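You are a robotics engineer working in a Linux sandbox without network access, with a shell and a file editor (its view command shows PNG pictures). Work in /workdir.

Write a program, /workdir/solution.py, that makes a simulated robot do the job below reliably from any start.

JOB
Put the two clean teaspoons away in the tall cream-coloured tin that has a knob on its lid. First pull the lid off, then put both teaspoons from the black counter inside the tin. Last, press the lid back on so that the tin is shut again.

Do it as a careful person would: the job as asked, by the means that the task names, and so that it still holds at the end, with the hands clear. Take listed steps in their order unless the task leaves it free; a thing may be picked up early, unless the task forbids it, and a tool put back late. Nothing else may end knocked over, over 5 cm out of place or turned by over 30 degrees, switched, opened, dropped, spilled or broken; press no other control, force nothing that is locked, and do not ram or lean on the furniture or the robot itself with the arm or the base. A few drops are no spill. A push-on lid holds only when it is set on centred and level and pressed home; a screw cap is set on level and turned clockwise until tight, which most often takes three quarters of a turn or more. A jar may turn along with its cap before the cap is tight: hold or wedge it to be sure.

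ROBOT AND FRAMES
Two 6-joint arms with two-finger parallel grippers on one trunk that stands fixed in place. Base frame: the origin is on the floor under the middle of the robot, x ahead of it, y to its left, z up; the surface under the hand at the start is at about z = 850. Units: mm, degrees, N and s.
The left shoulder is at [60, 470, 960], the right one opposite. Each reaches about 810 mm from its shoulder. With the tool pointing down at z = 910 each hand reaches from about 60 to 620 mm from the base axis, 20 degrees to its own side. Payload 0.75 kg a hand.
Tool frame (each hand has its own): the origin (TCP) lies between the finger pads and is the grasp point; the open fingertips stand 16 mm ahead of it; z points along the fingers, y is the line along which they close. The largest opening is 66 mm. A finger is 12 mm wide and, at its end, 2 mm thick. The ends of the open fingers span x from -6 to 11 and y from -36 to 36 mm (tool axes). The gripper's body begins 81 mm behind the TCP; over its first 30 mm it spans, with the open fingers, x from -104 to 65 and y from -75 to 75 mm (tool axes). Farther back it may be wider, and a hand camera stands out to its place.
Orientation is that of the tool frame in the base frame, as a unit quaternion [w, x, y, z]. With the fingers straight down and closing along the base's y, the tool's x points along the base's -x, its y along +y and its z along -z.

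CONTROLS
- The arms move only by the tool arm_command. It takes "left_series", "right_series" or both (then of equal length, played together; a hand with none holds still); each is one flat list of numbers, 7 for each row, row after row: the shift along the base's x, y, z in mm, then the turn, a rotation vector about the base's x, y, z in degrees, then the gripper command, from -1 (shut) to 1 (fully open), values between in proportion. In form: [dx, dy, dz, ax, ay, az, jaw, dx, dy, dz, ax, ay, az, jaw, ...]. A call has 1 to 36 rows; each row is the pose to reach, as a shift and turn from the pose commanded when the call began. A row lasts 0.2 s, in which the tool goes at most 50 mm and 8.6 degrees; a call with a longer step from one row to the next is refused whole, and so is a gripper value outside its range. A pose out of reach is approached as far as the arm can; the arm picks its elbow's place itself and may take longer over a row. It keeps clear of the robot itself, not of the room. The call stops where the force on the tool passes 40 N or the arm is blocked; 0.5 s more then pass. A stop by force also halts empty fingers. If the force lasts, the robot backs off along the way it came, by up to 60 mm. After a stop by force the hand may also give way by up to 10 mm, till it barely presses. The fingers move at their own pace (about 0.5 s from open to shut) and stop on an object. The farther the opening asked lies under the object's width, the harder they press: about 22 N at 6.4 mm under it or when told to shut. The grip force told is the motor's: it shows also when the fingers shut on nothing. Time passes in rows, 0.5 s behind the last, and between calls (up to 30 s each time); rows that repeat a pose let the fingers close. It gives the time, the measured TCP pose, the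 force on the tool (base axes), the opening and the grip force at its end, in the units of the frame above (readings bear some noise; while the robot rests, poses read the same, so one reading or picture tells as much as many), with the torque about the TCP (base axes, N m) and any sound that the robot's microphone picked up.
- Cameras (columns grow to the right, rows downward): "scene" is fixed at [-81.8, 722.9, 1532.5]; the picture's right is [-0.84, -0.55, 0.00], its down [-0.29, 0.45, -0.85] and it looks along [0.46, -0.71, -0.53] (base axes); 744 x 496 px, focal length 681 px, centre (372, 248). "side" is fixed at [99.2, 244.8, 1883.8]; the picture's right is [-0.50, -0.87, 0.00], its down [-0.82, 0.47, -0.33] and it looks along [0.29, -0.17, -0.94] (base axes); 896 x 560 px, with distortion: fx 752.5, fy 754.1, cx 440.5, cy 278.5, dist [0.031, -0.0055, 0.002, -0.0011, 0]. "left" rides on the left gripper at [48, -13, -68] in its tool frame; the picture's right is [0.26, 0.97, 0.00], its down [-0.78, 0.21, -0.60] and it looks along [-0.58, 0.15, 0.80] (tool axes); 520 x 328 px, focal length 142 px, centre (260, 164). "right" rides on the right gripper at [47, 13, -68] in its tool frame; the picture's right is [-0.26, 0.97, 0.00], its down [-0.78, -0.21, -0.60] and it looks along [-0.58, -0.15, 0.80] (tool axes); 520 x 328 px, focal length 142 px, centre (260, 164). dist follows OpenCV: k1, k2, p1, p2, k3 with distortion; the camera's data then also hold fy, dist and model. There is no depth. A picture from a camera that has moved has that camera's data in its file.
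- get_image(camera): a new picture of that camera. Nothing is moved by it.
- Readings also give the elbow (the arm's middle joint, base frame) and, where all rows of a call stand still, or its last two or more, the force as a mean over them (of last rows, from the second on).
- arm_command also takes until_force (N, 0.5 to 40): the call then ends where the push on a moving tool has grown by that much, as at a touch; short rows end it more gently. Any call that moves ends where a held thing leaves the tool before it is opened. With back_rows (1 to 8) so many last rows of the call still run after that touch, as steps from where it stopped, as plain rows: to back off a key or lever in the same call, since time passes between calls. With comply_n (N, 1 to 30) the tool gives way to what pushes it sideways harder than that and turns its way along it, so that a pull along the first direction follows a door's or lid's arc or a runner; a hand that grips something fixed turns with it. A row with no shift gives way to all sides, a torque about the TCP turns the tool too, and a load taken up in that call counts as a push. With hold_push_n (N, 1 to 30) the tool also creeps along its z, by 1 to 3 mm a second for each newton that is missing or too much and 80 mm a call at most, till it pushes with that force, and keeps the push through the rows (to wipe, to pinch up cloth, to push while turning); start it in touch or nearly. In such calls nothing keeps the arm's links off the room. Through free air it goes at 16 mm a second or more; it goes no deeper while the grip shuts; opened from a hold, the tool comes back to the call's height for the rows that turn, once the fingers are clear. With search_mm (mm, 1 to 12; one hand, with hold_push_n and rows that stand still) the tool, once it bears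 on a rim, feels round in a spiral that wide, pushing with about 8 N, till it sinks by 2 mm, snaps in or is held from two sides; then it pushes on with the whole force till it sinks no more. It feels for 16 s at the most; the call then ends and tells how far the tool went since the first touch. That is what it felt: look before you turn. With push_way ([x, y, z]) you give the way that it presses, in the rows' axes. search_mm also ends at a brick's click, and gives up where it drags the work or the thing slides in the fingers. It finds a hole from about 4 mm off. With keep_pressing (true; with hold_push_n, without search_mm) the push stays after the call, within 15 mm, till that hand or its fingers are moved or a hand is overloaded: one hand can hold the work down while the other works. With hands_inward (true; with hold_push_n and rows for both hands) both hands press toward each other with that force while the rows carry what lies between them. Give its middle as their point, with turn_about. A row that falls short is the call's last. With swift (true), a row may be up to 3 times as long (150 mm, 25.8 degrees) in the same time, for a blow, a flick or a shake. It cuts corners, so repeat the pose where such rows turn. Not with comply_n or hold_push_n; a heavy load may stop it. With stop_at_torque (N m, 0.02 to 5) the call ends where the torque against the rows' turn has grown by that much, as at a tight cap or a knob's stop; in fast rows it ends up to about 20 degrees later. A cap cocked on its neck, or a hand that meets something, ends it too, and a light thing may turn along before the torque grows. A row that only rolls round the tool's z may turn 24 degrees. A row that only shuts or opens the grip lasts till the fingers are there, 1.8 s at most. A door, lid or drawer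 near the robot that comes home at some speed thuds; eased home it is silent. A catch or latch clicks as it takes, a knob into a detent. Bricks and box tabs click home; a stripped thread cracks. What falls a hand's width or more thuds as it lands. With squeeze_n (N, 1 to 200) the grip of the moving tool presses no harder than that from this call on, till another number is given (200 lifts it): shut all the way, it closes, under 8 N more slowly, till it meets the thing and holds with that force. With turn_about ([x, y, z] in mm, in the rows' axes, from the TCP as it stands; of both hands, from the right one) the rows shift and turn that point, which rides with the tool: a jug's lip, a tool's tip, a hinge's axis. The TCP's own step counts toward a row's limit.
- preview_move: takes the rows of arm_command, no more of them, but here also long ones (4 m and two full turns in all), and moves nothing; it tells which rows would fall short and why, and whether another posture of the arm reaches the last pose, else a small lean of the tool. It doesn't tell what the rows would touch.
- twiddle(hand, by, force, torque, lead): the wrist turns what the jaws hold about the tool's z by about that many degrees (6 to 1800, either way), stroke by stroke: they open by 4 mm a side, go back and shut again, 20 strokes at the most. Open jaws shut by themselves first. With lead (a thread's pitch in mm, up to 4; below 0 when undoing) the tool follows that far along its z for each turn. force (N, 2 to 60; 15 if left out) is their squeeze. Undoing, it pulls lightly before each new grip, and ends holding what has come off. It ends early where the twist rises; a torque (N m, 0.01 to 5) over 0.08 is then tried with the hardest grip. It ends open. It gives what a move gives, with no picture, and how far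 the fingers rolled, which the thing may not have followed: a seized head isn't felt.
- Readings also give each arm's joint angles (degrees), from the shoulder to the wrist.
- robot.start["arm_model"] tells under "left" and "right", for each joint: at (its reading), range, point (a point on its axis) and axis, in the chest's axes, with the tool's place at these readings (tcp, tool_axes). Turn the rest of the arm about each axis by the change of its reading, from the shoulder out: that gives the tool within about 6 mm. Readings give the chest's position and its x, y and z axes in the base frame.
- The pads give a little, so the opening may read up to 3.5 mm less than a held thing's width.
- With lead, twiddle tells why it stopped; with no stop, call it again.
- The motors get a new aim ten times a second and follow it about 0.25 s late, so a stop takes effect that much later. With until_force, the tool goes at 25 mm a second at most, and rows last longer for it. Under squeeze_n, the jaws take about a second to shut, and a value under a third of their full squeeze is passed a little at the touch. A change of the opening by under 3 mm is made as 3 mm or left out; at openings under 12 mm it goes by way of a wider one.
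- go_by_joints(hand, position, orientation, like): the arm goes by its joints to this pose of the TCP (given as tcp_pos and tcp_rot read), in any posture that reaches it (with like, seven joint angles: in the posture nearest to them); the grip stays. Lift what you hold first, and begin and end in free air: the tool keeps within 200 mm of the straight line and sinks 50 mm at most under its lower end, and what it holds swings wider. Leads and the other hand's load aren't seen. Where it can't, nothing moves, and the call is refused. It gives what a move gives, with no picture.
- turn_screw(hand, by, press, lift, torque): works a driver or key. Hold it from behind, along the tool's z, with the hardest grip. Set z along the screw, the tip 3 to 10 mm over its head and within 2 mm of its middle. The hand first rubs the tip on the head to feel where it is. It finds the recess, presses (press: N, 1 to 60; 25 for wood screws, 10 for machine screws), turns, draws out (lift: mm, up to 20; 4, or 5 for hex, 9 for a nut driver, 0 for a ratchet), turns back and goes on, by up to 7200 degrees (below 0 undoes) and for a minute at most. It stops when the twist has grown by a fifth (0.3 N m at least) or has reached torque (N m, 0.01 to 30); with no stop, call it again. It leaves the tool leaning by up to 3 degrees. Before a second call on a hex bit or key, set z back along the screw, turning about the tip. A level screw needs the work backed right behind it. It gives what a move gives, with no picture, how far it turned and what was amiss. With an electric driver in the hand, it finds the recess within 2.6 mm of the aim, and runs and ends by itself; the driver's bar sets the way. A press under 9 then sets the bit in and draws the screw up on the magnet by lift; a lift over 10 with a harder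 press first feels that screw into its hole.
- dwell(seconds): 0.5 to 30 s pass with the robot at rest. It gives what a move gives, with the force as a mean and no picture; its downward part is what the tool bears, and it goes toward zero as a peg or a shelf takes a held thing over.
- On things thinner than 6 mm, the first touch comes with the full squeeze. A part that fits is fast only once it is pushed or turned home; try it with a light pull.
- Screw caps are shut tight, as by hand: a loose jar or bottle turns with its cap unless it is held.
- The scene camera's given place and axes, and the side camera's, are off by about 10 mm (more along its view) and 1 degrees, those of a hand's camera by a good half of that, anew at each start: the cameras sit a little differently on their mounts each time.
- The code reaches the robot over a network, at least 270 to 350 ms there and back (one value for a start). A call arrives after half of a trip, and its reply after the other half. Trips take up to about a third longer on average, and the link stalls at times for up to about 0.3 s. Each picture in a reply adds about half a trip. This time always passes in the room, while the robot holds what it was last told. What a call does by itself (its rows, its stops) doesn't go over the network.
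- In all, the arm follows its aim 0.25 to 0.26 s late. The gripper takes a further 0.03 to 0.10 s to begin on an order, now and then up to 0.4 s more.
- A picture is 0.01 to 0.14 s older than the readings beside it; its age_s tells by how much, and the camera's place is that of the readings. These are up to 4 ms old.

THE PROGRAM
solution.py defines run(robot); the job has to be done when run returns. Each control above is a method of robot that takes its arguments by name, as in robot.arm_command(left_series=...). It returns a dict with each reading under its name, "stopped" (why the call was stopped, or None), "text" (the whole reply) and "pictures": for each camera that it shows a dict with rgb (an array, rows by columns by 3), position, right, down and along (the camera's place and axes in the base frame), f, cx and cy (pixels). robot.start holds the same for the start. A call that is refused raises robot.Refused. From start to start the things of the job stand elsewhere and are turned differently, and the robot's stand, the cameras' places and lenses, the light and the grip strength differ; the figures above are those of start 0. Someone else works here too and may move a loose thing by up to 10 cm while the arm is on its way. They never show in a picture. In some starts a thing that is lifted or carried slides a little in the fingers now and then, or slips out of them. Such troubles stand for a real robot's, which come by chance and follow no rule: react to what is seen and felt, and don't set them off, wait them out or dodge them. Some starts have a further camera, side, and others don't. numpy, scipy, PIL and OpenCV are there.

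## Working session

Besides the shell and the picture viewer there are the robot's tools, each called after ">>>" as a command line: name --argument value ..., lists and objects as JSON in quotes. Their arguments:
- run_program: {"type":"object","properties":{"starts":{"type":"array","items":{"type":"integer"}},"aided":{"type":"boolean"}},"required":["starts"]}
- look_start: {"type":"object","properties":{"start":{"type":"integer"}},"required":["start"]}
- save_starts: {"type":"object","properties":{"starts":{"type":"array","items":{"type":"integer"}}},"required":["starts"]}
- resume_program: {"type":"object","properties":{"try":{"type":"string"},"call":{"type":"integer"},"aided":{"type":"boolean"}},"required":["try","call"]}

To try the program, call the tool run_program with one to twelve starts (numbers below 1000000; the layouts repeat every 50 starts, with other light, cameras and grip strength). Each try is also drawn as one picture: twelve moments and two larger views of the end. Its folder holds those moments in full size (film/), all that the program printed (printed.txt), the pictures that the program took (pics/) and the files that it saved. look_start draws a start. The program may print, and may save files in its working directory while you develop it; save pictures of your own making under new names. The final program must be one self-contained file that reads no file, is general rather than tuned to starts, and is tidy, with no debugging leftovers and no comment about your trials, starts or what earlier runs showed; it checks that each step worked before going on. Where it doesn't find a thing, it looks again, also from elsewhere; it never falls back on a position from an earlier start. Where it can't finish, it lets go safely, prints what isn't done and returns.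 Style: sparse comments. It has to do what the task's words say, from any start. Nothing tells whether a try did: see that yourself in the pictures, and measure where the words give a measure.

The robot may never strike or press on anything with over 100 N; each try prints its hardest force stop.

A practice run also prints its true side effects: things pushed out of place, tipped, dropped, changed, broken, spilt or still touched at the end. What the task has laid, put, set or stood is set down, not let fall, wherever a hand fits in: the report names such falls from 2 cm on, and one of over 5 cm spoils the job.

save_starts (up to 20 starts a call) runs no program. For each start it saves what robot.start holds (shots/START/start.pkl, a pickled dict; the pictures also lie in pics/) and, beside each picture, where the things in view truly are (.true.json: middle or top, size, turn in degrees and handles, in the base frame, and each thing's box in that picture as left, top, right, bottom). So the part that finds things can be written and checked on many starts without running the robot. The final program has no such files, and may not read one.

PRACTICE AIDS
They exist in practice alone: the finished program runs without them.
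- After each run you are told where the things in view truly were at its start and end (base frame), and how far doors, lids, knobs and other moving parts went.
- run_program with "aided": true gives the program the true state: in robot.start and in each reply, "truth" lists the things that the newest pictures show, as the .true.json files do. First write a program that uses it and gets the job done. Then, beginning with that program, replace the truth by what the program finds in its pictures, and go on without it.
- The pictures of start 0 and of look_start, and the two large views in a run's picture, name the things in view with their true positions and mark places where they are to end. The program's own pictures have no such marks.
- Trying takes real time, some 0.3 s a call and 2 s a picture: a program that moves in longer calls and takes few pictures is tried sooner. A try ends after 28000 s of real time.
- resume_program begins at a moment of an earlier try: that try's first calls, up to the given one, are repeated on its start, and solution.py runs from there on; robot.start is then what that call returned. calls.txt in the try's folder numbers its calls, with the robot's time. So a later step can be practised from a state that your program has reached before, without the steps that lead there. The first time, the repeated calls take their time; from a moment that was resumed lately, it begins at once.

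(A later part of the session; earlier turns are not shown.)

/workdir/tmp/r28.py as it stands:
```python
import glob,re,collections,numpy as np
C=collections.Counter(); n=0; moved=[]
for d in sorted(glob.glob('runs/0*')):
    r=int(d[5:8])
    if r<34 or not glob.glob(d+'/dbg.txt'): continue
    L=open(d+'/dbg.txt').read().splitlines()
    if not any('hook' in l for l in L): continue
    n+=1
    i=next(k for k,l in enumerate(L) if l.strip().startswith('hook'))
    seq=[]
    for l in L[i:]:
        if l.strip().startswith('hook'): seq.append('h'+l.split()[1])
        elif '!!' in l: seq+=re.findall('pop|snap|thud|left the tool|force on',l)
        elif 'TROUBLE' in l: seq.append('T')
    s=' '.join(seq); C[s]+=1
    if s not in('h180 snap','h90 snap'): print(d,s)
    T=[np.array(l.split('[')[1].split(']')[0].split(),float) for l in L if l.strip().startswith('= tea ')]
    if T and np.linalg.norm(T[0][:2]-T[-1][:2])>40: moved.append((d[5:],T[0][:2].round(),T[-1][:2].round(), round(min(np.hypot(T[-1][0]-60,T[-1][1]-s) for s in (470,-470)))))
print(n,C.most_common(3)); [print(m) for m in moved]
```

>>> run_program --starts '[1024,1025,1026,1027,1028,1029,1030,1031,1032,1033,1034,1035]'

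```text
start 1024: the program ran to its end; ended at 366 s after 193 calls; force stops 0; side effects: none; picture: runs/049_start1024/film.png
truly, at the start (base frame, mm): tea canister middle [625.0, -69.0, 917.0], turned -17.0 degrees; teaspoon middle [460.0, 150.0, 857.0], turned -90.0 degrees; teaspoon middle [480.0, -240.0, 857.0], turned -90.0 degrees; can of tomatoes middle [380.0, -50.0, 905.0], turned -90.0 degrees; ramekin middle [400.0, -410.0, 873.0], turned -90.0 degrees; lid middle [625.0, -69.0, 993.0], turned -17.0 degrees; garlic skin middle [608.0, 466.0, 866.0], turned -90.0 degrees
truly, at the end (base frame, mm): tea canister middle [626.0, -75.0, 917.0], turned -16.0 degrees; teaspoon middle [625.0, -66.0, 910.0], turned -49.0 degrees; teaspoon middle [629.0, -78.0, 907.0], turned -139.0 degrees; ramekin middle [400.0, -410.0, 873.0], turned -90.0 degrees; kitchen scale middle [440.0, -630.0, 859.0], turned -90.0 degrees; kitchen scale tare button middle [354.0, -685.0, 869.0], slid to -0.0 (shut 0.0, open 2.0); mortar middle [648.0, -462.0, 895.0], turned -90.0 degrees
truly, parts that move: kitchen scale tare button slides from 0 (shut) to 2 (open) mm: -0 at the start, -0 to -0 on the way, -0 at the end

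start 1025: the program ran to its end; ended at 349 s after 183 calls; force stops 0; side effects: none; picture: runs/049_start1025/film.png
truly, at the start (base frame, mm): tea canister middle [570.0, -145.0, 917.0], turned 10.0 degrees; teaspoon middle [460.0, 200.0, 857.0], turned -90.0 degrees; teaspoon middle [480.0, -190.0, 857.0], turned -90.0 degrees; lid middle [570.0, -145.0, 993.0], turned 10.0 degrees; can of tomatoes middle [380.0, 0.0, 905.0], turned -90.0 degrees; ramekin middle [400.0, -360.0, 873.0], turned -90.0 degrees; garlic bulb middle [619.0, 519.0, 877.0], turned -90.0 degrees; garlic skin middle [608.0, 516.0, 866.0], turned -90.0 degrees; garlic skin middle [613.0, 505.0, 866.0], turned -90.0 degrees; garlic skin middle [629.0, 507.0, 866.0], turned -90.0 degrees
truly, at the end (base frame, mm): tea canister middle [572.0, -146.0, 917.0], turned 8.0 degrees; teaspoon middle [562.0, -124.0, 919.0], turned -48.0 degrees; teaspoon middle [574.0, -150.0, 906.0], turned 54.0 degrees; ramekin middle [400.0, -360.0, 873.0], turned -90.0 degrees; kitchen scale middle [440.0, -580.0, 859.0], turned -90.0 degrees; kitchen scale tare button middle [354.0, -635.0, 869.0], slid to -0.0 (shut 0.0, open 2.0); garlic bulb middle [619.0, 519.0, 877.0], turned -90.0 degrees; garlic skin middle [608.0, 516.0, 866.0], turned -90.0 degrees; garlic skin middle [613.0, 505.0, 866.0], turned -90.0 degrees; mortar middle [648.0, -412.0, 895.0], turned -90.0 degrees; garlic skin middle [629.0, 507.0, 866.0], turned -90.0 degrees; garlic skin middle [629.0, 524.0, 866.0], turned -90.0 degrees; lid middle [572.0, -146.0, 993.0], turned -18.0 degrees; pestle middle [670.0, -620.0, 869.0], turned -65.0 degrees
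truly, parts that move: kitchen scale tare button slides from 0 (shut) to 2 (open) mm: -0 at the start, -0 to -0 on the way, -0 at the end

start 1026: the program ran to its end; ended at 461 s after 223 calls; force stops 0; side effects: none; picture: runs/049_start1026/film.png
truly, at the start (base frame, mm): tea canister middle [521.0, -50.0, 917.0], turned -177.0 degrees; teaspoon middle [410.0, 200.0, 857.0], turned -90.0 degrees; teaspoon middle [430.0, -190.0, 857.0], turned -90.0 degrees; can of tomatoes middle [330.0, 0.0, 905.0], turned -90.0 degrees; lid middle [521.0, -50.0, 993.0], turned -177.0 degrees; ramekin middle [350.0, -360.0, 873.0], turned -90.0 degrees
truly, at the end (base frame, mm): tea canister middle [521.0, -53.0, 917.0], turned -176.0 degrees; teaspoon middle [527.0, -49.0, 907.0], turned 121.0 degrees; teaspoon middle [527.0, -42.0, 915.0], turned -131.0 degrees; ramekin middle [350.0, -360.0, 873.0], turned -90.0 degrees; kitchen scale middle [390.0, -580.0, 859.0], turned -90.0 degrees; garlic bulb middle [569.0, 519.0, 877.0], turned -90.0 degrees; garlic skin middle [558.0, 516.0, 866.0], turned -90.0 degrees; garlic skin middle [563.0, 505.0, 866.0], turned -90.0 degrees; mortar middle [598.0, -412.0, 895.0], turned -90.0 degrees; garlic skin middle [579.0, 507.0, 866.0], turned -90.0 degrees; pestle middle [620.0, -620.0, 869.0], turned -65.0 degrees
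truly, parts that move: dial turns from 0 (shut) to 355 (open) degrees: 0 at the start, 0 to 0 on the way, 0 at the end
  trouble: stow_spoon 88 a teaspoon is not where it was

start 1027: the program ran to its end; ended at 355 s after 186 calls; force stops 0; side effects: none; picture: runs/049_start1027/film.png
truly, at the start (base frame, mm): tea canister middle [566.0, -4.0, 917.0], turned -127.0 degrees; teaspoon middle [410.0, 150.0, 857.0], turned -90.0 degrees; teaspoon middle [430.0, -240.0, 857.0], turned -90.0 degrees; can of tomatoes middle [330.0, -50.0, 905.0], turned -90.0 degrees; lid middle [566.0, -4.0, 993.0], turned -127.0 degrees; ramekin middle [350.0, -410.0, 873.0], turned -90.0 degrees
truly, at the end (base frame, mm): tea canister middle [566.0, -5.0, 917.0], turned -128.0 degrees; teaspoon middle [573.0, -6.0, 909.0], turned 121.0 degrees; teaspoon middle [571.0, 3.0, 913.0], turned -132.0 degrees; ramekin middle [350.0, -410.0, 873.0], turned -90.0 degrees; mortar middle [598.0, -462.0, 895.0], turned -90.0 degrees; kitchen scale middle [390.0, -630.0, 859.0], turned -90.0 degrees; kitchen scale tare button middle [304.0, -685.0, 869.0], slid to -0.0 (shut 0.0, open 2.0); pestle middle [620.0, -670.0, 869.0], turned -65.0 degrees
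truly, parts that move: kitchen scale tare button slides from 0 (shut) to 2 (open) mm: -0 at the start, -0 to -0 on the way, -0 at the end

start 1028: the program ran to its end; ended at 387 s after 189 calls; force stops 0; side effects: none; picture: runs/049_start1028/film.png
truly, at the start (base frame, mm): tea canister middle [459.0, -70.0, 917.0], turned 42.0 degrees; teaspoon middle [410.0, 150.0, 857.0], turned -90.0 degrees; teaspoon middle [430.0, -240.0, 857.0], turned -90.0 degrees; lid middle [459.0, -70.0, 993.0], turned 42.0 degrees; can of tomatoes middle [330.0, -50.0, 905.0], turned -90.0 degrees; garlic bulb middle [569.0, 469.0, 877.0], turned -90.0 degrees; garlic skin middle [558.0, 467.0, 866.0], turned -90.0 degrees; garlic skin middle [563.0, 456.0, 866.0], turned -90.0 degrees; garlic skin middle [578.0, 457.0, 866.0], turned -90.0 degrees; ramekin middle [350.0, -410.0, 873.0], turned -90.0 degrees
truly, at the end (base frame, mm): tea canister middle [458.0, -72.0, 917.0], turned 42.0 degrees; teaspoon middle [469.0, -80.0, 916.0], turned 131.0 degrees; teaspoon middle [457.0, -73.0, 905.0], turned 43.0 degrees; ramekin middle [350.0, -410.0, 873.0], turned -90.0 degrees; garlic bulb middle [569.0, 469.0, 877.0], turned -90.0 degrees; garlic skin middle [558.0, 467.0, 866.0], turned -90.0 degrees; kitchen scale middle [390.0, -630.0, 859.0], turned -90.0 degrees; mortar middle [598.0, -462.0, 895.0], turned -90.0 degrees; garlic skin middle [563.0, 456.0, 866.0], turned -90.0 degrees; garlic skin middle [578.0, 457.0, 866.0], turned -90.0 degrees; kitchen scale tare button middle [304.0, -685.0, 869.0], slid to -0.0 (shut 0.0, open 2.0); pestle middle [620.0, -670.0, 869.0], turned -65.0 degrees; lid middle [458.0, -72.0, 993.0], turned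 42.0 degrees
truly, parts that move: kitchen scale tare button slides from 0 (shut) to 2 (open) mm: -0 at the start, -0 to -0 on the way, -0 at the end

start 1029: the program ran to its end; ended at 561 s after 277 calls; force stops 0; side effects: none; picture: runs/049_start1029/film.png
truly, at the start (base frame, mm): tea canister middle [620.0, -77.0, 917.0], turned 80.0 degrees; teaspoon middle [410.0, 150.0, 857.0], turned -90.0 degrees; teaspoon middle [430.0, -240.0, 857.0], turned -90.0 degrees; can of tomatoes middle [330.0, -50.0, 905.0], turned -90.0 degrees; ramekin middle [350.0, -410.0, 873.0], turned -90.0 degrees; garlic bulb middle [569.0, 469.0, 877.0], turned -90.0 degrees; garlic skin middle [558.0, 467.0, 866.0], turned -90.0 degrees; lid middle [620.0, -77.0, 993.0], turned 80.0 degrees; garlic skin middle [563.0, 456.0, 866.0], turned -90.0 degrees; garlic skin middle [578.0, 457.0, 866.0], turned -90.0 degrees; garlic skin middle [579.0, 474.0, 866.0], turned -90.0 degrees
truly, at the end (base frame, mm): tea canister middle [620.0, -77.0, 917.0], turned 80.0 degrees; teaspoon middle [615.0, -67.0, 913.0], turned -49.0 degrees; teaspoon middle [622.0, -78.0, 906.0], turned -123.0 degrees; ramekin middle [350.0, -410.0, 873.0], turned -90.0 degrees; garlic bulb middle [569.0, 469.0, 877.0], turned -90.0 degrees; mortar middle [598.0, -462.0, 895.0], turned -90.0 degrees; kitchen scale middle [390.0, -630.0, 859.0], turned -90.0 degrees; garlic skin middle [558.0, 467.0, 866.0], turned -90.0 degrees; garlic skin middle [563.0, 456.0, 866.0], turned -90.0 degrees; garlic skin middle [578.0, 457.0, 866.0], turned -90.0 degrees; garlic skin middle [579.0, 474.0, 866.0], turned -90.0 degrees; kitchen scale tare button middle [304.0, -685.0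, 869.0], slid to -0.0 (shut 0.0, open 2.0); pestle middle [620.0, -670.0, 869.0], turned -65.0 degrees
truly, parts that move: kitchen scale tare button slides from 0 (shut) to 2 (open) mm: -0 at the start, -0 to -0 on the way, -0 at the end; dial turns from 0 (shut) to 355 (open) degrees: 0 at the start, 0 to 0 on the way, 0 at the end
  trouble: stow_spoon 121 a teaspoon is not where it was
  trouble: close_tin 205 something slipped out of the right hand

start 1030: the program ran to its end; ended at 368 s after 190 calls; force stops 0; side effects: none; picture: runs/049_start1030/film.png
truly, at the start (base frame, mm): tea canister middle [554.0, -59.0, 917.0], turned 97.0 degrees; teaspoon middle [410.0, 150.0, 857.0], turned -90.0 degrees; teaspoon middle [430.0, -240.0, 857.0], turned -90.0 degrees; can of tomatoes middle [330.0, -50.0, 905.0], turned -90.0 degrees; lid middle [554.0, -59.0, 993.0], turned 97.0 degrees; ramekin middle [350.0, -410.0, 873.0], turned -90.0 degrees
truly, at the end (base frame, mm): tea canister middle [555.0, -62.0, 917.0], turned 97.0 degrees; teaspoon middle [555.0, -64.0, 907.0], turned 124.0 degrees; teaspoon middle [551.0, -56.0, 907.0], turned -143.0 degrees; ramekin middle [350.0, -410.0, 873.0], turned -90.0 degrees; kitchen scale middle [390.0, -630.0, 859.0], turned -90.0 degrees; mortar middle [598.0, -462.0, 895.0], turned -90.0 degrees; kitchen scale tare button middle [304.0, -685.0, 869.0], slid to -0.0 (shut 0.0, open 2.0); pestle middle [620.0, -670.0, 869.0], turned -65.0 degrees
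truly, parts that move: kitchen scale tare button slides from 0 (shut) to 2 (open) mm: -0 at the start, -0 to -0 on the way, -0 at the end

start 1031: the program ran to its end; ended at 354 s after 188 calls; force stops 0; side effects: none; picture: runs/049_start1031/film.png
truly, at the start (base frame, mm): tea canister middle [588.0, 57.0, 917.0], turned 110.0 degrees; teaspoon middle [460.0, 200.0, 857.0], turned -90.0 degrees; teaspoon middle [480.0, -190.0, 857.0], turned -90.0 degrees; can of tomatoes middle [380.0, 0.0, 905.0], turned -90.0 degrees; ramekin middle [400.0, -360.0, 873.0], turned -90.0 degrees; kitchen scale tare button middle [354.0, -635.0, 869.0], slid to -0.0 (shut 0.0, open 2.0); kitchen scale middle [440.0, -580.0, 859.0], turned -90.0 degrees; lid middle [588.0, 57.0, 993.0], turned 110.0 degrees; mortar middle [648.0, -412.0, 895.0], turned -90.0 degrees
truly, at the end (base frame, mm): tea canister middle [586.0, 59.0, 917.0], turned 111.0 degrees; teaspoon middle [598.0, 60.0, 914.0], turned 137.0 degrees; teaspoon middle [587.0, 71.0, 914.0], turned -130.0 degrees; ramekin middle [400.0, -360.0, 873.0], turned -90.0 degrees; kitchen scale middle [440.0, -580.0, 859.0], turned -90.0 degrees; kitchen scale tare button middle [354.0, -635.0, 869.0], slid to -0.0 (shut 0.0, open 2.0); garlic bulb middle [619.0, 519.0, 877.0], turned -90.0 degrees; mortar middle [648.0, -412.0, 895.0], turned -90.0 degrees; garlic skin middle [613.0, 506.0, 866.0], turned -90.0 degrees; garlic skin middle [628.0, 507.0, 866.0], turned -90.0 degrees; pestle middle [670.0, -620.0, 869.0], turned -65.0 degrees
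truly, parts that move: kitchen scale tare button slides from 0 (shut) to 2 (open) mm: -0 at the start, -0 to -0 on the way, -0 at the end

start 1032: the program ran to its end; ended at 365 s after 187 calls; force stops 0; side effects: none; picture: runs/049_start1032/film.png
truly, at the start (base frame, mm): tea canister middle [578.0, -51.0, 917.0], turned 5.0 degrees; teaspoon middle [410.0, 150.0, 857.0], turned -90.0 degrees; teaspoon middle [430.0, -240.0, 857.0], turned -90.0 degrees; can of tomatoes middle [330.0, -50.0, 905.0], turned -90.0 degrees; lid middle [578.0, -51.0, 993.0], turned 5.0 degrees; ramekin middle [350.0, -410.0, 873.0], turned -90.0 degrees; garlic bulb middle [569.0, 469.0, 877.0], turned -90.0 degrees; garlic skin middle [558.0, 467.0, 866.0], turned -90.0 degrees; garlic skin middle [563.0, 456.0, 866.0], turned -90.0 degrees; garlic skin middle [578.0, 457.0, 866.0], turned -90.0 degrees; garlic skin middle [579.0, 474.0, 866.0], turned -90.0 degrees
truly, at the end (base frame, mm): tea canister middle [576.0, -51.0, 917.0], turned 4.0 degrees; teaspoon middle [578.0, -49.0, 906.0], turned 126.0 degrees; teaspoon middle [598.0, -42.0, 920.0], turned -139.0 degrees; ramekin middle [350.0, -410.0, 873.0], turned -90.0 degrees; garlic bulb middle [569.0, 469.0, 877.0], turned -90.0 degrees; kitchen scale middle [390.0, -630.0, 859.0], turned -90.0 degrees; mortar middle [598.0, -462.0, 895.0], turned -90.0 degrees; garlic skin middle [558.0, 467.0, 866.0], turned -90.0 degrees; garlic skin middle [563.0, 456.0, 866.0], turned -90.0 degrees; garlic skin middle [578.0, 457.0, 866.0], turned -90.0 degrees; garlic skin middle [579.0, 474.0, 866.0], turned -90.0 degrees; pestle middle [620.0, -670.0, 869.0], turned -65.0 degrees
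truly, parts that move: kitchen scale tare button slides from 0 (shut) to 2 (open) mm: -0 at the start, -0 to -0 on the way, -0 at the end

start 1033: the program ran to its end; ended at 366 s after 186 calls; force stops 0; side effects: none; picture: runs/049_start1033/film.png
truly, at the start (base frame, mm): tea canister middle [657.0, -155.0, 917.0], turned 98.0 degrees; teaspoon middle [510.0, 150.0, 857.0], turned -90.0 degrees; teaspoon middle [530.0, -240.0, 857.0], turned -90.0 degrees; can of tomatoes middle [430.0, -50.0, 905.0], turned -90.0 degrees; lid middle [657.0, -155.0, 993.0], turned 98.0 degrees; ramekin middle [450.0, -410.0, 873.0], turned -90.0 degrees
truly, at the end (base frame, mm): tea canister middle [658.0, -159.0, 917.0], turned 93.0 degrees; teaspoon middle [641.0, -147.0, 917.0], turned 3.0 degrees; teaspoon middle [670.0, -158.0, 915.0], turned -160.0 degrees; ramekin middle [450.0, -410.0, 873.0], turned -90.0 degrees; kitchen scale middle [490.0, -630.0, 859.0], turned -90.0 degrees; kitchen scale tare button middle [404.0, -685.0, 869.0], slid to -0.0 (shut 0.0, open 2.0); mortar middle [698.0, -462.0, 895.0], turned -90.0 degrees; lid middle [658.0, -159.0, 993.0], turned 98.0 degrees
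truly, parts that move: kitchen scale tare button slides from 0 (shut) to 2 (open) mm: -0 at the start, -0 to -0 on the way, -0 at the end

start 1034: the program ran to its end; ended at 360 s after 183 calls; force stops 0; side effects: none; picture: runs/049_start1034/film.png
truly, at the start (base frame, mm): tea canister middle [548.0, 0.0, 917.0], turned -76.0 degrees; teaspoon middle [410.0, 150.0, 857.0], turned -90.0 degrees; teaspoon middle [430.0, -240.0, 857.0], turned -90.0 degrees; can of tomatoes middle [330.0, -50.0, 905.0], turned -90.0 degrees; lid middle [548.0, 0.0, 993.0], turned -76.0 degrees; garlic bulb middle [569.0, 469.0, 877.0], turned -90.0 degrees; garlic skin middle [558.0, 467.0, 866.0], turned -90.0 degrees; garlic skin middle [563.0, 456.0, 866.0], turned -90.0 degrees; garlic skin middle [578.0, 457.0, 866.0], turned -90.0 degrees; ramekin middle [350.0, -410.0, 873.0], turned -90.0 degrees
truly, at the end (base frame, mm): tea canister middle [549.0, -1.0, 917.0], turned -77.0 degrees; teaspoon middle [556.0, -9.0, 914.0], turned 127.0 degrees; teaspoon middle [548.0, 0.0, 906.0], turned -131.0 degrees; ramekin middle [350.0, -410.0, 873.0], turned -90.0 degrees; garlic bulb middle [569.0, 469.0, 877.0], turned -90.0 degrees; garlic skin middle [558.0, 467.0, 866.0], turned -90.0 degrees; kitchen scale middle [390.0, -630.0, 859.0], turned -90.0 degrees; mortar middle [598.0, -462.0, 895.0], turned -90.0 degrees; garlic skin middle [563.0, 456.0, 866.0], turned -90.0 degrees; garlic skin middle [578.0, 457.0, 866.0], turned -90.0 degrees; pestle middle [620.0, -670.0, 869.0], turned -65.0 degrees; bowl middle [750.0, 450.0, 884.0], turned -90.0 degrees

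start 1035: the program ran to its end; ended at 361 s after 185 calls; force stops 0; side effects: none; picture: runs/049_start1035/film.png
truly, at the start (base frame, mm): tea canister middle [583.0, 43.0, 917.0], turned -125.0 degrees; teaspoon middle [410.0, 150.0, 857.0], turned -90.0 degrees; teaspoon middle [430.0, -240.0, 857.0], turned -90.0 degrees; can of tomatoes middle [330.0, -50.0, 905.0], turned -90.0 degrees; lid middle [583.0, 43.0, 993.0], turned -125.0 degrees; ramekin middle [350.0, -410.0, 873.0], turned -90.0 degrees
truly, at the end (base frame, mm): tea canister middle [582.0, 46.0, 917.0], turned -126.0 degrees; teaspoon middle [589.0, 54.0, 908.0], turned 140.0 degrees; teaspoon middle [581.0, 47.0, 906.0], turned -127.0 degrees; ramekin middle [350.0, -410.0, 873.0], turned -90.0 degrees; garlic bulb middle [569.0, 469.0, 877.0], turned -90.0 degrees; kitchen scale middle [390.0, -630.0, 859.0], turned -90.0 degrees; mortar middle [598.0, -462.0, 895.0], turned -90.0 degrees; garlic skin middle [558.0, 467.0, 866.0], turned -90.0 degrees; garlic skin middle [563.0, 456.0, 866.0], turned -90.0 degrees; garlic skin middle [578.0, 457.0, 866.0], turned -90.0 degrees; kitchen scale tare button middle [304.0, -685.0, 869.0], slid to -0.0 (shut 0.0, open 2.0); pestle middle [620.0, -670.0, 869.0], turned -65.0 degrees
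truly, parts that move: kitchen scale tare button slides from 0 (shut) to 2 (open) mm: -0 at the start, -0 to -0 on the way, -0 at the end
```

```bash
cd /workdir; python3 tmp/r28.py | grep -v '^runs/0[34][0-68]' | head
```

```text
runs/037_start136 h180 h90 h-90 snap
82 [('h180 snap', 45), ('h90 snap', 32), ('h180 h90 h-90 snap', 1)]
('044_start317', array([646., 158.]), array([580., 157.]), 607)
('046_start1015', array([560.,  15.]), array([616., -59.]), 691)
('046_start1022', array([552.,  35.]), array([592., -38.]), 685)
```

>>> run_program --starts '[1036,1037,1038,1039,1040,1041,1042,1043,1044,1045,1046,1047]'

```text
start 1036: the program ran to its end; ended at 589 s after 278 calls; force stops 0; side effects: none; picture: runs/050_start1036/film.png
truly, at the start (base frame, mm): tea canister middle [574.0, -26.0, 917.0], turned -165.0 degrees; teaspoon middle [410.0, 150.0, 857.0], turned -90.0 degrees; teaspoon middle [430.0, -240.0, 857.0], turned -90.0 degrees; can of tomatoes middle [330.0, -50.0, 905.0], turned -90.0 degrees; lid middle [574.0, -26.0, 993.0], turned -165.0 degrees; ramekin middle [350.0, -410.0, 873.0], turned -90.0 degrees
truly, at the end (base frame, mm): tea canister middle [571.0, -26.0, 917.0], turned -165.0 degrees; teaspoon middle [566.0, -29.0, 906.0], turned 126.0 degrees; teaspoon middle [348.0, -239.0, 857.0], turned -96.0 degrees; ramekin middle [350.0, -410.0, 873.0], turned -90.0 degrees; mortar middle [598.0, -462.0, 895.0], turned -90.0 degrees; kitchen scale middle [390.0, -630.0, 859.0], turned -90.0 degrees; kitchen scale tare button middle [304.0, -685.0, 869.0], slid to -0.0 (shut 0.0, open 2.0); pestle middle [620.0, -670.0, 869.0], turned -65.0 degrees
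truly, parts that move: kitchen scale tare button slides from 0 (shut) to 2 (open) mm: -0 at the start, -0 to -0 on the way, -0 at the end; dial turns from 0 (shut) to 355 (open) degrees: 0 at the start, 0 to 0 on the way, 0 at the end
  trouble: stow_spoon 119 a teaspoon is not where it was
  trouble: stow_spoon 149 there is no way to get a teaspoon into the tin
  trouble: stow_spoon 177 there is no way to get a teaspoon into the tin
  trouble: stow_spoon 205 there is no way to get a teaspoon into the tin
  trouble: stow_spoon 233 there is no way to get a teaspoon into the tin
Stopped: there is no way to get a teaspoon into the tin.
Not done: the teaspoons are not both in the tin.

start 1037: the program ran to its end; ended at 378 s after 196 calls; force stops 0; side effects: none; picture: runs/050_start1037/film.png
truly, at the start (base frame, mm): tea canister middle [579.0, 7.0, 917.0], turned 55.0 degrees; teaspoon middle [410.0, 250.0, 857.0], turned -90.0 degrees; teaspoon middle [430.0, -140.0, 857.0], turned -90.0 degrees; can of tomatoes middle [330.0, 50.0, 905.0], turned -90.0 degrees; kitchen scale tare button middle [304.0, -585.0, 869.0], slid to -0.0 (shut 0.0, open 2.0); kitchen scale middle [390.0, -530.0, 859.0], turned -90.0 degrees; ramekin middle [350.0, -310.0, 873.0], turned -90.0 degrees; lid middle [579.0, 7.0, 993.0], turned 55.0 degrees; mortar middle [598.0, -362.0, 895.0], turned -90.0 degrees; pestle middle [620.0, -570.0, 869.0], turned -65.0 degrees
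truly, at the end (base frame, mm): tea canister middle [578.0, 7.0, 917.0], turned 55.0 degrees; teaspoon middle [593.0, 4.0, 916.0], turned 134.0 degrees; teaspoon middle [586.0, 9.0, 913.0], turned -148.0 degrees; kitchen scale middle [390.0, -530.0, 859.0], turned -90.0 degrees; ramekin middle [350.0, -310.0, 873.0], turned -90.0 degrees; garlic bulb middle [569.0, 569.0, 877.0], turned -90.0 degrees; garlic skin middle [558.0, 567.0, 866.0], turned -90.0 degrees; garlic skin middle [563.0, 556.0, 866.0], turned -90.0 degrees; mortar middle [598.0, -362.0, 895.0], turned -90.0 degrees; garlic skin middle [578.0, 557.0, 866.0], turned -90.0 degrees; garlic skin middle [579.0, 574.0, 866.0], turned -90.0 degrees; pestle middle [620.0, -570.0, 869.0], turned -65.0 degrees
truly, parts that move: kitchen scale tare button slides from 0 (shut) to 2 (open) mm: -0 at the start, -0 to -0 on the way, -0 at the end

start 1038: the program ran to its end; ended at 455 s after 230 calls; force stops 0; side effects: none; picture: runs/050_start1038/film.png
truly, at the start (base frame, mm): tea canister middle [603.0, 49.0, 917.0], turned -150.0 degrees; teaspoon middle [410.0, 250.0, 857.0], turned -90.0 degrees; teaspoon middle [430.0, -140.0, 857.0], turned -90.0 degrees; can of tomatoes middle [330.0, 50.0, 905.0], turned -90.0 degrees; lid middle [603.0, 49.0, 993.0], turned -150.0 degrees; ramekin middle [350.0, -310.0, 873.0], turned -90.0 degrees
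truly, at the end (base frame, mm): tea canister middle [602.0, 51.0, 917.0], turned -150.0 degrees; teaspoon middle [598.0, 46.0, 906.0], turned 146.0 degrees; teaspoon middle [592.0, 56.0, 911.0], turned 23.0 degrees; kitchen scale middle [390.0, -530.0, 859.0], turned -90.0 degrees; kitchen scale tare button middle [304.0, -585.0, 869.0], slid to -0.0 (shut 0.0, open 2.0); ramekin middle [350.0, -310.0, 873.0], turned -90.0 degrees; garlic bulb middle [569.0, 569.0, 877.0], turned -90.0 degrees; garlic skin middle [563.0, 555.0, 866.0], turned -90.0 degrees; mortar middle [598.0, -362.0, 895.0], turned -90.0 degrees; garlic skin middle [579.0, 557.0, 866.0], turned -90.0 degrees; pestle middle [620.0, -570.0, 869.0], turned -65.0 degrees
truly, parts that move: kitchen scale tare button slides from 0 (shut) to 2 (open) mm: -0 at the start, -0 to -0 on the way, -0 at the end; dial turns from 0 (shut) to 355 (open) degrees: 0 at the start, 0 to 0 on the way, 0 at the end
  trouble: stow_spoon 90 a teaspoon is not where it was

start 1039: the program ran to its end; ended at 371 s after 189 calls; force stops 0; side effects: none; picture: runs/050_start1039/film.png
truly, at the start (base frame, mm): tea canister middle [541.0, 86.0, 917.0], turned -162.0 degrees; teaspoon middle [410.0, 250.0, 857.0], turned -90.0 degrees; teaspoon middle [430.0, -140.0, 857.0], turned -90.0 degrees; can of tomatoes middle [330.0, 50.0, 905.0], turned -90.0 degrees; kitchen scale tare button middle [304.0, -585.0, 869.0], slid to -0.0 (shut 0.0, open 2.0); kitchen scale middle [390.0, -530.0, 859.0], turned -90.0 degrees; ramekin middle [350.0, -310.0, 873.0], turned -90.0 degrees; lid middle [541.0, 86.0, 993.0], turned -162.0 degrees; mortar middle [598.0, -362.0, 895.0], turned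 -90.0 degrees; pestle middle [620.0, -570.0, 869.0], turned -65.0 degrees
truly, at the end (base frame, mm): tea canister middle [446.0, 82.0, 917.0], turned -162.0 degrees; teaspoon middle [452.0, 88.0, 907.0], turned 135.0 degrees; teaspoon middle [448.0, 94.0, 915.0], turned -120.0 degrees; kitchen scale middle [390.0, -530.0, 859.0], turned -90.0 degrees; kitchen scale tare button middle [304.0, -585.0, 869.0], slid to -0.0 (shut 0.0, open 2.0); ramekin middle [350.0, -310.0, 873.0], turned -90.0 degrees; garlic bulb middle [569.0, 569.0, 877.0], turned -90.0 degrees; garlic skin middle [558.0, 567.0, 866.0], turned -90.0 degrees; garlic skin middle [563.0, 556.0, 866.0], turned -90.0 degrees; mortar middle [598.0, -362.0, 895.0], turned -90.0 degrees; garlic skin middle [578.0, 557.0, 866.0], turned -90.0 degrees; pestle middle [620.0, -570.0, 869.0], turned -65.0 degrees; lid middle [446.0, 82.0, 993.0], turned 177.0 degrees
truly, parts that move: kitchen scale tare button slides from 0 (shut) to 2 (open) mm: -0 at the start, -0 to -0 on the way, -0 at the end

start 1040: the program ran to its end; ended at 365 s after 193 calls; force stops 0; side effects: none; picture: runs/050_start1040/film.png
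truly, at the start (base frame, mm): tea canister middle [622.0, 68.0, 917.0], turned 159.0 degrees; teaspoon middle [410.0, 250.0, 857.0], turned -90.0 degrees; teaspoon middle [430.0, -140.0, 857.0], turned -90.0 degrees; can of tomatoes middle [330.0, 50.0, 905.0], turned -90.0 degrees; ramekin middle [350.0, -310.0, 873.0], turned -90.0 degrees; lid middle [622.0, 68.0, 993.0], turned 159.0 degrees
truly, at the end (base frame, mm): tea canister middle [622.0, 69.0, 917.0], turned 160.0 degrees; teaspoon middle [635.0, 65.0, 916.0], turned 148.0 degrees; teaspoon middle [620.0, 71.0, 907.0], turned -136.0 degrees; kitchen scale middle [390.0, -530.0, 859.0], turned -90.0 degrees; kitchen scale tare button middle [304.0, -585.0, 869.0], slid to -0.0 (shut 0.0, open 2.0); ramekin middle [350.0, -310.0, 873.0], turned -90.0 degrees; garlic bulb middle [569.0, 569.0, 877.0], turned -90.0 degrees; garlic skin middle [558.0, 567.0, 866.0], turned -90.0 degrees; garlic skin middle [563.0, 556.0, 866.0], turned -90.0 degrees; mortar middle [598.0, -362.0, 895.0], turned -90.0 degrees; garlic skin middle [578.0, 557.0, 866.0], turned -90.0 degrees; garlic skin middle [579.0, 574.0, 866.0], turned -90.0 degrees; pestle middle [620.0, -570.0, 869.0], turned -65.0 degrees
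truly, parts that move: kitchen scale tare button slides from 0 (shut) to 2 (open) mm: -0 at the start, -0 to -0 on the way, -0 at the end

start 1041: the program ran to its end; ended at 374 s after 185 calls; force stops 0; side effects: none; picture: runs/050_start1041/film.png
truly, at the start (base frame, mm): tea canister middle [531.0, 83.0, 917.0], turned -147.0 degrees; teaspoon middle [410.0, 150.0, 857.0], turned -90.0 degrees; teaspoon middle [430.0, -240.0, 857.0], turned -90.0 degrees; can of tomatoes middle [330.0, -50.0, 905.0], turned -90.0 degrees; lid middle [531.0, 83.0, 993.0], turned -147.0 degrees; ramekin middle [350.0, -410.0, 873.0], turned -90.0 degrees
truly, at the end (base frame, mm): tea canister middle [531.0, 83.0, 917.0], turned -147.0 degrees; teaspoon middle [548.0, 81.0, 917.0], turned 152.0 degrees; teaspoon middle [536.0, 81.0, 906.0], turned -113.0 degrees; ramekin middle [350.0, -410.0, 873.0], turned -90.0 degrees; mortar middle [598.0, -462.0, 895.0], turned -90.0 degrees; kitchen scale middle [390.0, -630.0, 859.0], turned -90.0 degrees; kitchen scale tare button middle [304.0, -685.0, 869.0], slid to -0.0 (shut 0.0, open 2.0); pestle middle [620.0, -670.0, 869.0], turned -65.0 degrees; lid middle [531.0, 83.0, 993.0], turned -147.0 degrees
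truly, parts that move: kitchen scale tare button slides from 0 (shut) to 2 (open) mm: -0 at the start, -0 to -0 on the way, -0 at the end

start 1042: the program ran to its end; ended at 349 s after 182 calls; force stops 0; side effects: none; picture: runs/050_start1042/film.png
truly, at the start (base frame, mm): tea canister middle [562.0, -16.0, 917.0], turned -146.0 degrees; teaspoon middle [460.0, 200.0, 857.0], turned -90.0 degrees; teaspoon middle [480.0, -190.0, 857.0], turned -90.0 degrees; can of tomatoes middle [380.0, 0.0, 905.0], turned -90.0 degrees; lid middle [562.0, -16.0, 993.0], turned -146.0 degrees; ramekin middle [400.0, -360.0, 873.0], turned -90.0 degrees
truly, at the end (base frame, mm): tea canister middle [563.0, -19.0, 917.0], turned -146.0 degrees; teaspoon middle [567.0, -16.0, 906.0], turned 131.0 degrees; teaspoon middle [561.0, -14.0, 907.0], turned -155.0 degrees; ramekin middle [400.0, -360.0, 873.0], turned -90.0 degrees; kitchen scale middle [440.0, -580.0, 859.0], turned -90.0 degrees; kitchen scale tare button middle [354.0, -635.0, 869.0], slid to -0.0 (shut 0.0, open 2.0); mortar middle [648.0, -412.0, 895.0], turned -90.0 degrees; pestle middle [670.0, -620.0, 869.0], turned -65.0 degrees
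truly, parts that move: kitchen scale tare button slides from 0 (shut) to 2 (open) mm: -0 at the start, -0 to -0 on the way, -0 at the end

start 1043: the program ran to its end; ended at 447 s after 238 calls; force stops 0; side effects: none; picture: runs/050_start1043/film.png
truly, at the start (base frame, mm): tea canister middle [574.0, -95.0, 917.0], turned -8.0 degrees; teaspoon middle [460.0, 200.0, 857.0], turned -90.0 degrees; teaspoon middle [480.0, -190.0, 857.0], turned -90.0 degrees; can of tomatoes middle [380.0, 0.0, 905.0], turned -90.0 degrees; lid middle [574.0, -95.0, 993.0], turned -8.0 degrees; ramekin middle [400.0, -360.0, 873.0], turned -90.0 degrees; garlic bulb middle [619.0, 519.0, 877.0], turned -90.0 degrees; garlic skin middle [608.0, 516.0, 866.0], turned -90.0 degrees; garlic skin middle [613.0, 505.0, 866.0], turned -90.0 degrees; garlic skin middle [615.0, 526.0, 866.0], turned -90.0 degrees; garlic skin middle [629.0, 507.0, 866.0], turned -90.0 degrees
truly, at the end (base frame, mm): tea canister middle [573.0, -95.0, 917.0], turned -8.0 degrees; teaspoon middle [569.0, -78.0, 915.0], turned -51.0 degrees; teaspoon middle [571.0, -94.0, 905.0], turned 40.0 degrees; ramekin middle [400.0, -360.0, 873.0], turned -90.0 degrees; kitchen scale middle [440.0, -580.0, 859.0], turned -90.0 degrees; kitchen scale tare button middle [354.0, -635.0, 869.0], slid to -0.0 (shut 0.0, open 2.0); garlic bulb middle [619.0, 519.0, 877.0], turned -90.0 degrees; garlic skin middle [608.0, 516.0, 866.0], turned -90.0 degrees; garlic skin middle [613.0, 505.0, 866.0], turned -90.0 degrees; garlic skin middle [615.0, 526.0, 866.0], turned -90.0 degrees; mortar middle [648.0, -412.0, 895.0], turned -90.0 degrees; garlic skin middle [629.0, 507.0,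 866.0], turned -90.0 degrees; garlic skin middle [629.0, 524.0, 866.0], turned -90.0 degrees; pestle middle [670.0, -620.0, 869.0], turned -65.0 degrees
truly, parts that move: kitchen scale tare button slides from 0 (shut) to 2 (open) mm: -0 at the start, -0 to -0 on the way, -0 at the end; left crockery cupboard door turns from 0 (shut) to 108 (open) degrees: 0 at the start, 0 to 0 on the way, 0 at the end; right crockery cupboard door turns from 0 (shut) to 108 (open) degrees: 0 at the start, 0 to 0 on the way, 0 at the end; dial turns from 0 (shut) to 355 (open) degrees: 0 at the start, 0 to 0 on the way, 0 at the end
  trouble: close_tin 168 something slipped out of the right hand

start 1044: the program ran to its end; ended at 780 s after 377 calls; force stops 0; side effects: none; picture: runs/050_start1044/film.png
truly, at the start (base frame, mm): tea canister middle [627.0, -76.0, 917.0], turned 63.0 degrees; teaspoon middle [460.0, 150.0, 857.0], turned -90.0 degrees; teaspoon middle [480.0, -240.0, 857.0], turned -90.0 degrees; can of tomatoes middle [380.0, -50.0, 905.0], turned -90.0 degrees; ramekin middle [400.0, -410.0, 873.0], turned -90.0 degrees; lid middle [627.0, -76.0, 993.0], turned 63.0 degrees; garlic bulb middle [619.0, 469.0, 877.0], turned -90.0 degrees; garlic skin middle [608.0, 466.0, 866.0], turned -90.0 degrees; garlic skin middle [613.0, 455.0, 866.0], turned -90.0 degrees; garlic skin middle [615.0, 476.0, 866.0], turned -90.0 degrees
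truly, at the end (base frame, mm): tea canister middle [627.0, -82.0, 917.0], turned 59.0 degrees; teaspoon middle [613.0, -63.0, 920.0], turned -21.0 degrees; teaspoon middle [641.0, -83.0, 916.0], turned -158.0 degrees; ramekin middle [400.0, -410.0, 873.0], turned -90.0 degrees; kitchen scale middle [440.0, -630.0, 859.0], turned -90.0 degrees; garlic bulb middle [619.0, 469.0, 877.0], turned -90.0 degrees; kitchen scale tare button middle [354.0, -685.0, 869.0], slid to -0.0 (shut 0.0, open 2.0); garlic skin middle [608.0, 466.0, 866.0], turned -90.0 degrees; mortar middle [648.0, -462.0, 895.0], turned -90.0 degrees; garlic skin middle [613.0, 455.0, 866.0], turned -90.0 degrees; garlic skin middle [615.0, 476.0, 866.0], turned -90.0 degrees; garlic skin middle [629.0, 457.0, 866.0], turned -90.0 degrees
truly, parts that move: kitchen scale tare button slides from 0 (shut) to 2 (open) mm: -0 at the start, -0 to -0 on the way, -0 at the end
  trouble: stow_spoon 87 a teaspoon is not where it was
  trouble: stow_spoon 136 something slipped out of the left hand
  trouble: close_tin 251 something slipped out of the right hand
  trouble: close_tin 304 something slipped out of the right hand

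start 1045: the program ran to its end; ended at 470 s after 223 calls; force stops 0; side effects: none; picture: runs/050_start1045/film.png
truly, at the start (base frame, mm): tea canister middle [563.0, 28.0, 917.0], turned 102.0 degrees; teaspoon middle [410.0, 150.0, 857.0], turned -90.0 degrees; teaspoon middle [430.0, -240.0, 857.0], turned -90.0 degrees; can of tomatoes middle [330.0, -50.0, 905.0], turned -90.0 degrees; lid middle [563.0, 28.0, 993.0], turned 102.0 degrees; ramekin middle [350.0, -410.0, 873.0], turned -90.0 degrees
truly, at the end (base frame, mm): tea canister middle [561.0, 28.0, 917.0], turned 101.0 degrees; teaspoon middle [573.0, 27.0, 914.0], turned 141.0 degrees; teaspoon middle [564.0, 22.0, 906.0], turned 41.0 degrees; ramekin middle [350.0, -410.0, 873.0], turned -90.0 degrees; garlic bulb middle [569.0, 469.0, 877.0], turned -90.0 degrees; garlic skin middle [558.0, 466.0, 866.0], turned -90.0 degrees; mortar middle [598.0, -462.0, 895.0], turned -90.0 degrees; kitchen scale middle [390.0, -630.0, 859.0], turned -90.0 degrees; garlic skin middle [563.0, 455.0, 866.0], turned -90.0 degrees; garlic skin middle [579.0, 457.0, 866.0], turned -90.0 degrees; garlic skin middle [579.0, 474.0, 866.0], turned -90.0 degrees; kitchen scale tare button middle [304.0, -685.0, 869.0], slid to -0.0 (shut 0.0, open 2.0); pestle middle [620.0, -670.0, 869.0], turned -65.0 degrees; bowl middle [750.0, 450.0, 884.0], turned -90.0 degrees
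truly, parts that move: kitchen scale tare button slides from 0 (shut) to 2 (open) mm: -0 at the start, -0 to -0 on the way, -0 at the end; dial turns from 0 (shut) to 355 (open) degrees: 0 at the start, 0 to 0 on the way, 0 at the end
  trouble: stow_spoon 119 a teaspoon is not where it was

start 1046: the program ran to its end; ended at 350 s after 183 calls; force stops 0; side effects: none; picture: runs/050_start1046/film.png
truly, at the start (base frame, mm): tea canister middle [594.0, -68.0, 917.0], turned 175.0 degrees; teaspoon middle [410.0, 150.0, 857.0], turned -90.0 degrees; teaspoon middle [430.0, -240.0, 857.0], turned -90.0 degrees; can of tomatoes middle [330.0, -50.0, 905.0], turned -90.0 degrees; lid middle [594.0, -68.0, 993.0], turned 175.0 degrees; ramekin middle [350.0, -410.0, 873.0], turned -90.0 degrees
truly, at the end (base frame, mm): tea canister middle [592.0, -71.0, 917.0], turned 176.0 degrees; teaspoon middle [589.0, -63.0, 910.0], turned -51.0 degrees; teaspoon middle [590.0, -69.0, 907.0], turned -147.0 degrees; ramekin middle [350.0, -410.0, 873.0], turned -90.0 degrees; garlic bulb middle [569.0, 469.0, 877.0], turned -90.0 degrees; garlic skin middle [558.0, 467.0, 866.0], turned -90.0 degrees; kitchen scale middle [390.0, -630.0, 859.0], turned -90.0 degrees; mortar middle [598.0, -462.0, 895.0], turned -90.0 degrees; garlic skin middle [563.0, 456.0, 866.0], turned -90.0 degrees; garlic skin middle [578.0, 457.0, 866.0], turned -90.0 degrees; kitchen scale tare button middle [304.0, -685.0, 869.0], slid to -0.0 (shut 0.0, open 2.0); pestle middle [620.0, -670.0, 869.0], turned -65.0 degrees
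truly, parts that move: kitchen scale tare button slides from 0 (shut) to 2 (open) mm: -0 at the start, -0 to -0 on the way, -0 at the end

start 1047: the program ran to its end; ended at 365 s after 187 calls; force stops 0; side effects: none; picture: runs/050_start1047/film.png
truly, at the start (base frame, mm): tea canister middle [569.0, 126.0, 917.0], turned 3.0 degrees; teaspoon middle [410.0, 250.0, 857.0], turned -90.0 degrees; teaspoon middle [430.0, -140.0, 857.0], turned -90.0 degrees; kitchen scale tare button middle [304.0, -585.0, 869.0], slid to -0.0 (shut 0.0, open 2.0); kitchen scale middle [390.0, -530.0, 859.0], turned -90.0 degrees; can of tomatoes middle [330.0, 50.0, 905.0], turned -90.0 degrees; ramekin middle [350.0, -310.0, 873.0], turned -90.0 degrees; lid middle [569.0, 126.0, 993.0], turned 3.0 degrees; mortar middle [598.0, -362.0, 895.0], turned -90.0 degrees; pestle middle [620.0, -570.0, 869.0], turned -65.0 degrees
truly, at the end (base frame, mm): tea canister middle [570.0, 127.0, 917.0], turned 5.0 degrees; teaspoon middle [573.0, 121.0, 911.0], turned 148.0 degrees; teaspoon middle [564.0, 124.0, 907.0], turned 112.0 degrees; kitchen scale middle [390.0, -530.0, 859.0], turned -90.0 degrees; kitchen scale tare button middle [304.0, -585.0, 869.0], slid to -0.0 (shut 0.0, open 2.0); ramekin middle [350.0, -310.0, 873.0], turned -90.0 degrees; mortar middle [598.0, -362.0, 895.0], turned -90.0 degrees; pestle middle [620.0, -570.0, 869.0], turned -65.0 degrees; lid middle [570.0, 127.0, 993.0], turned 4.0 degrees
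truly, parts that move: kitchen scale tare button slides from 0 (shut) to 2 (open) mm: -0 at the start, -0 to -0 on the way, -0 at the end
```

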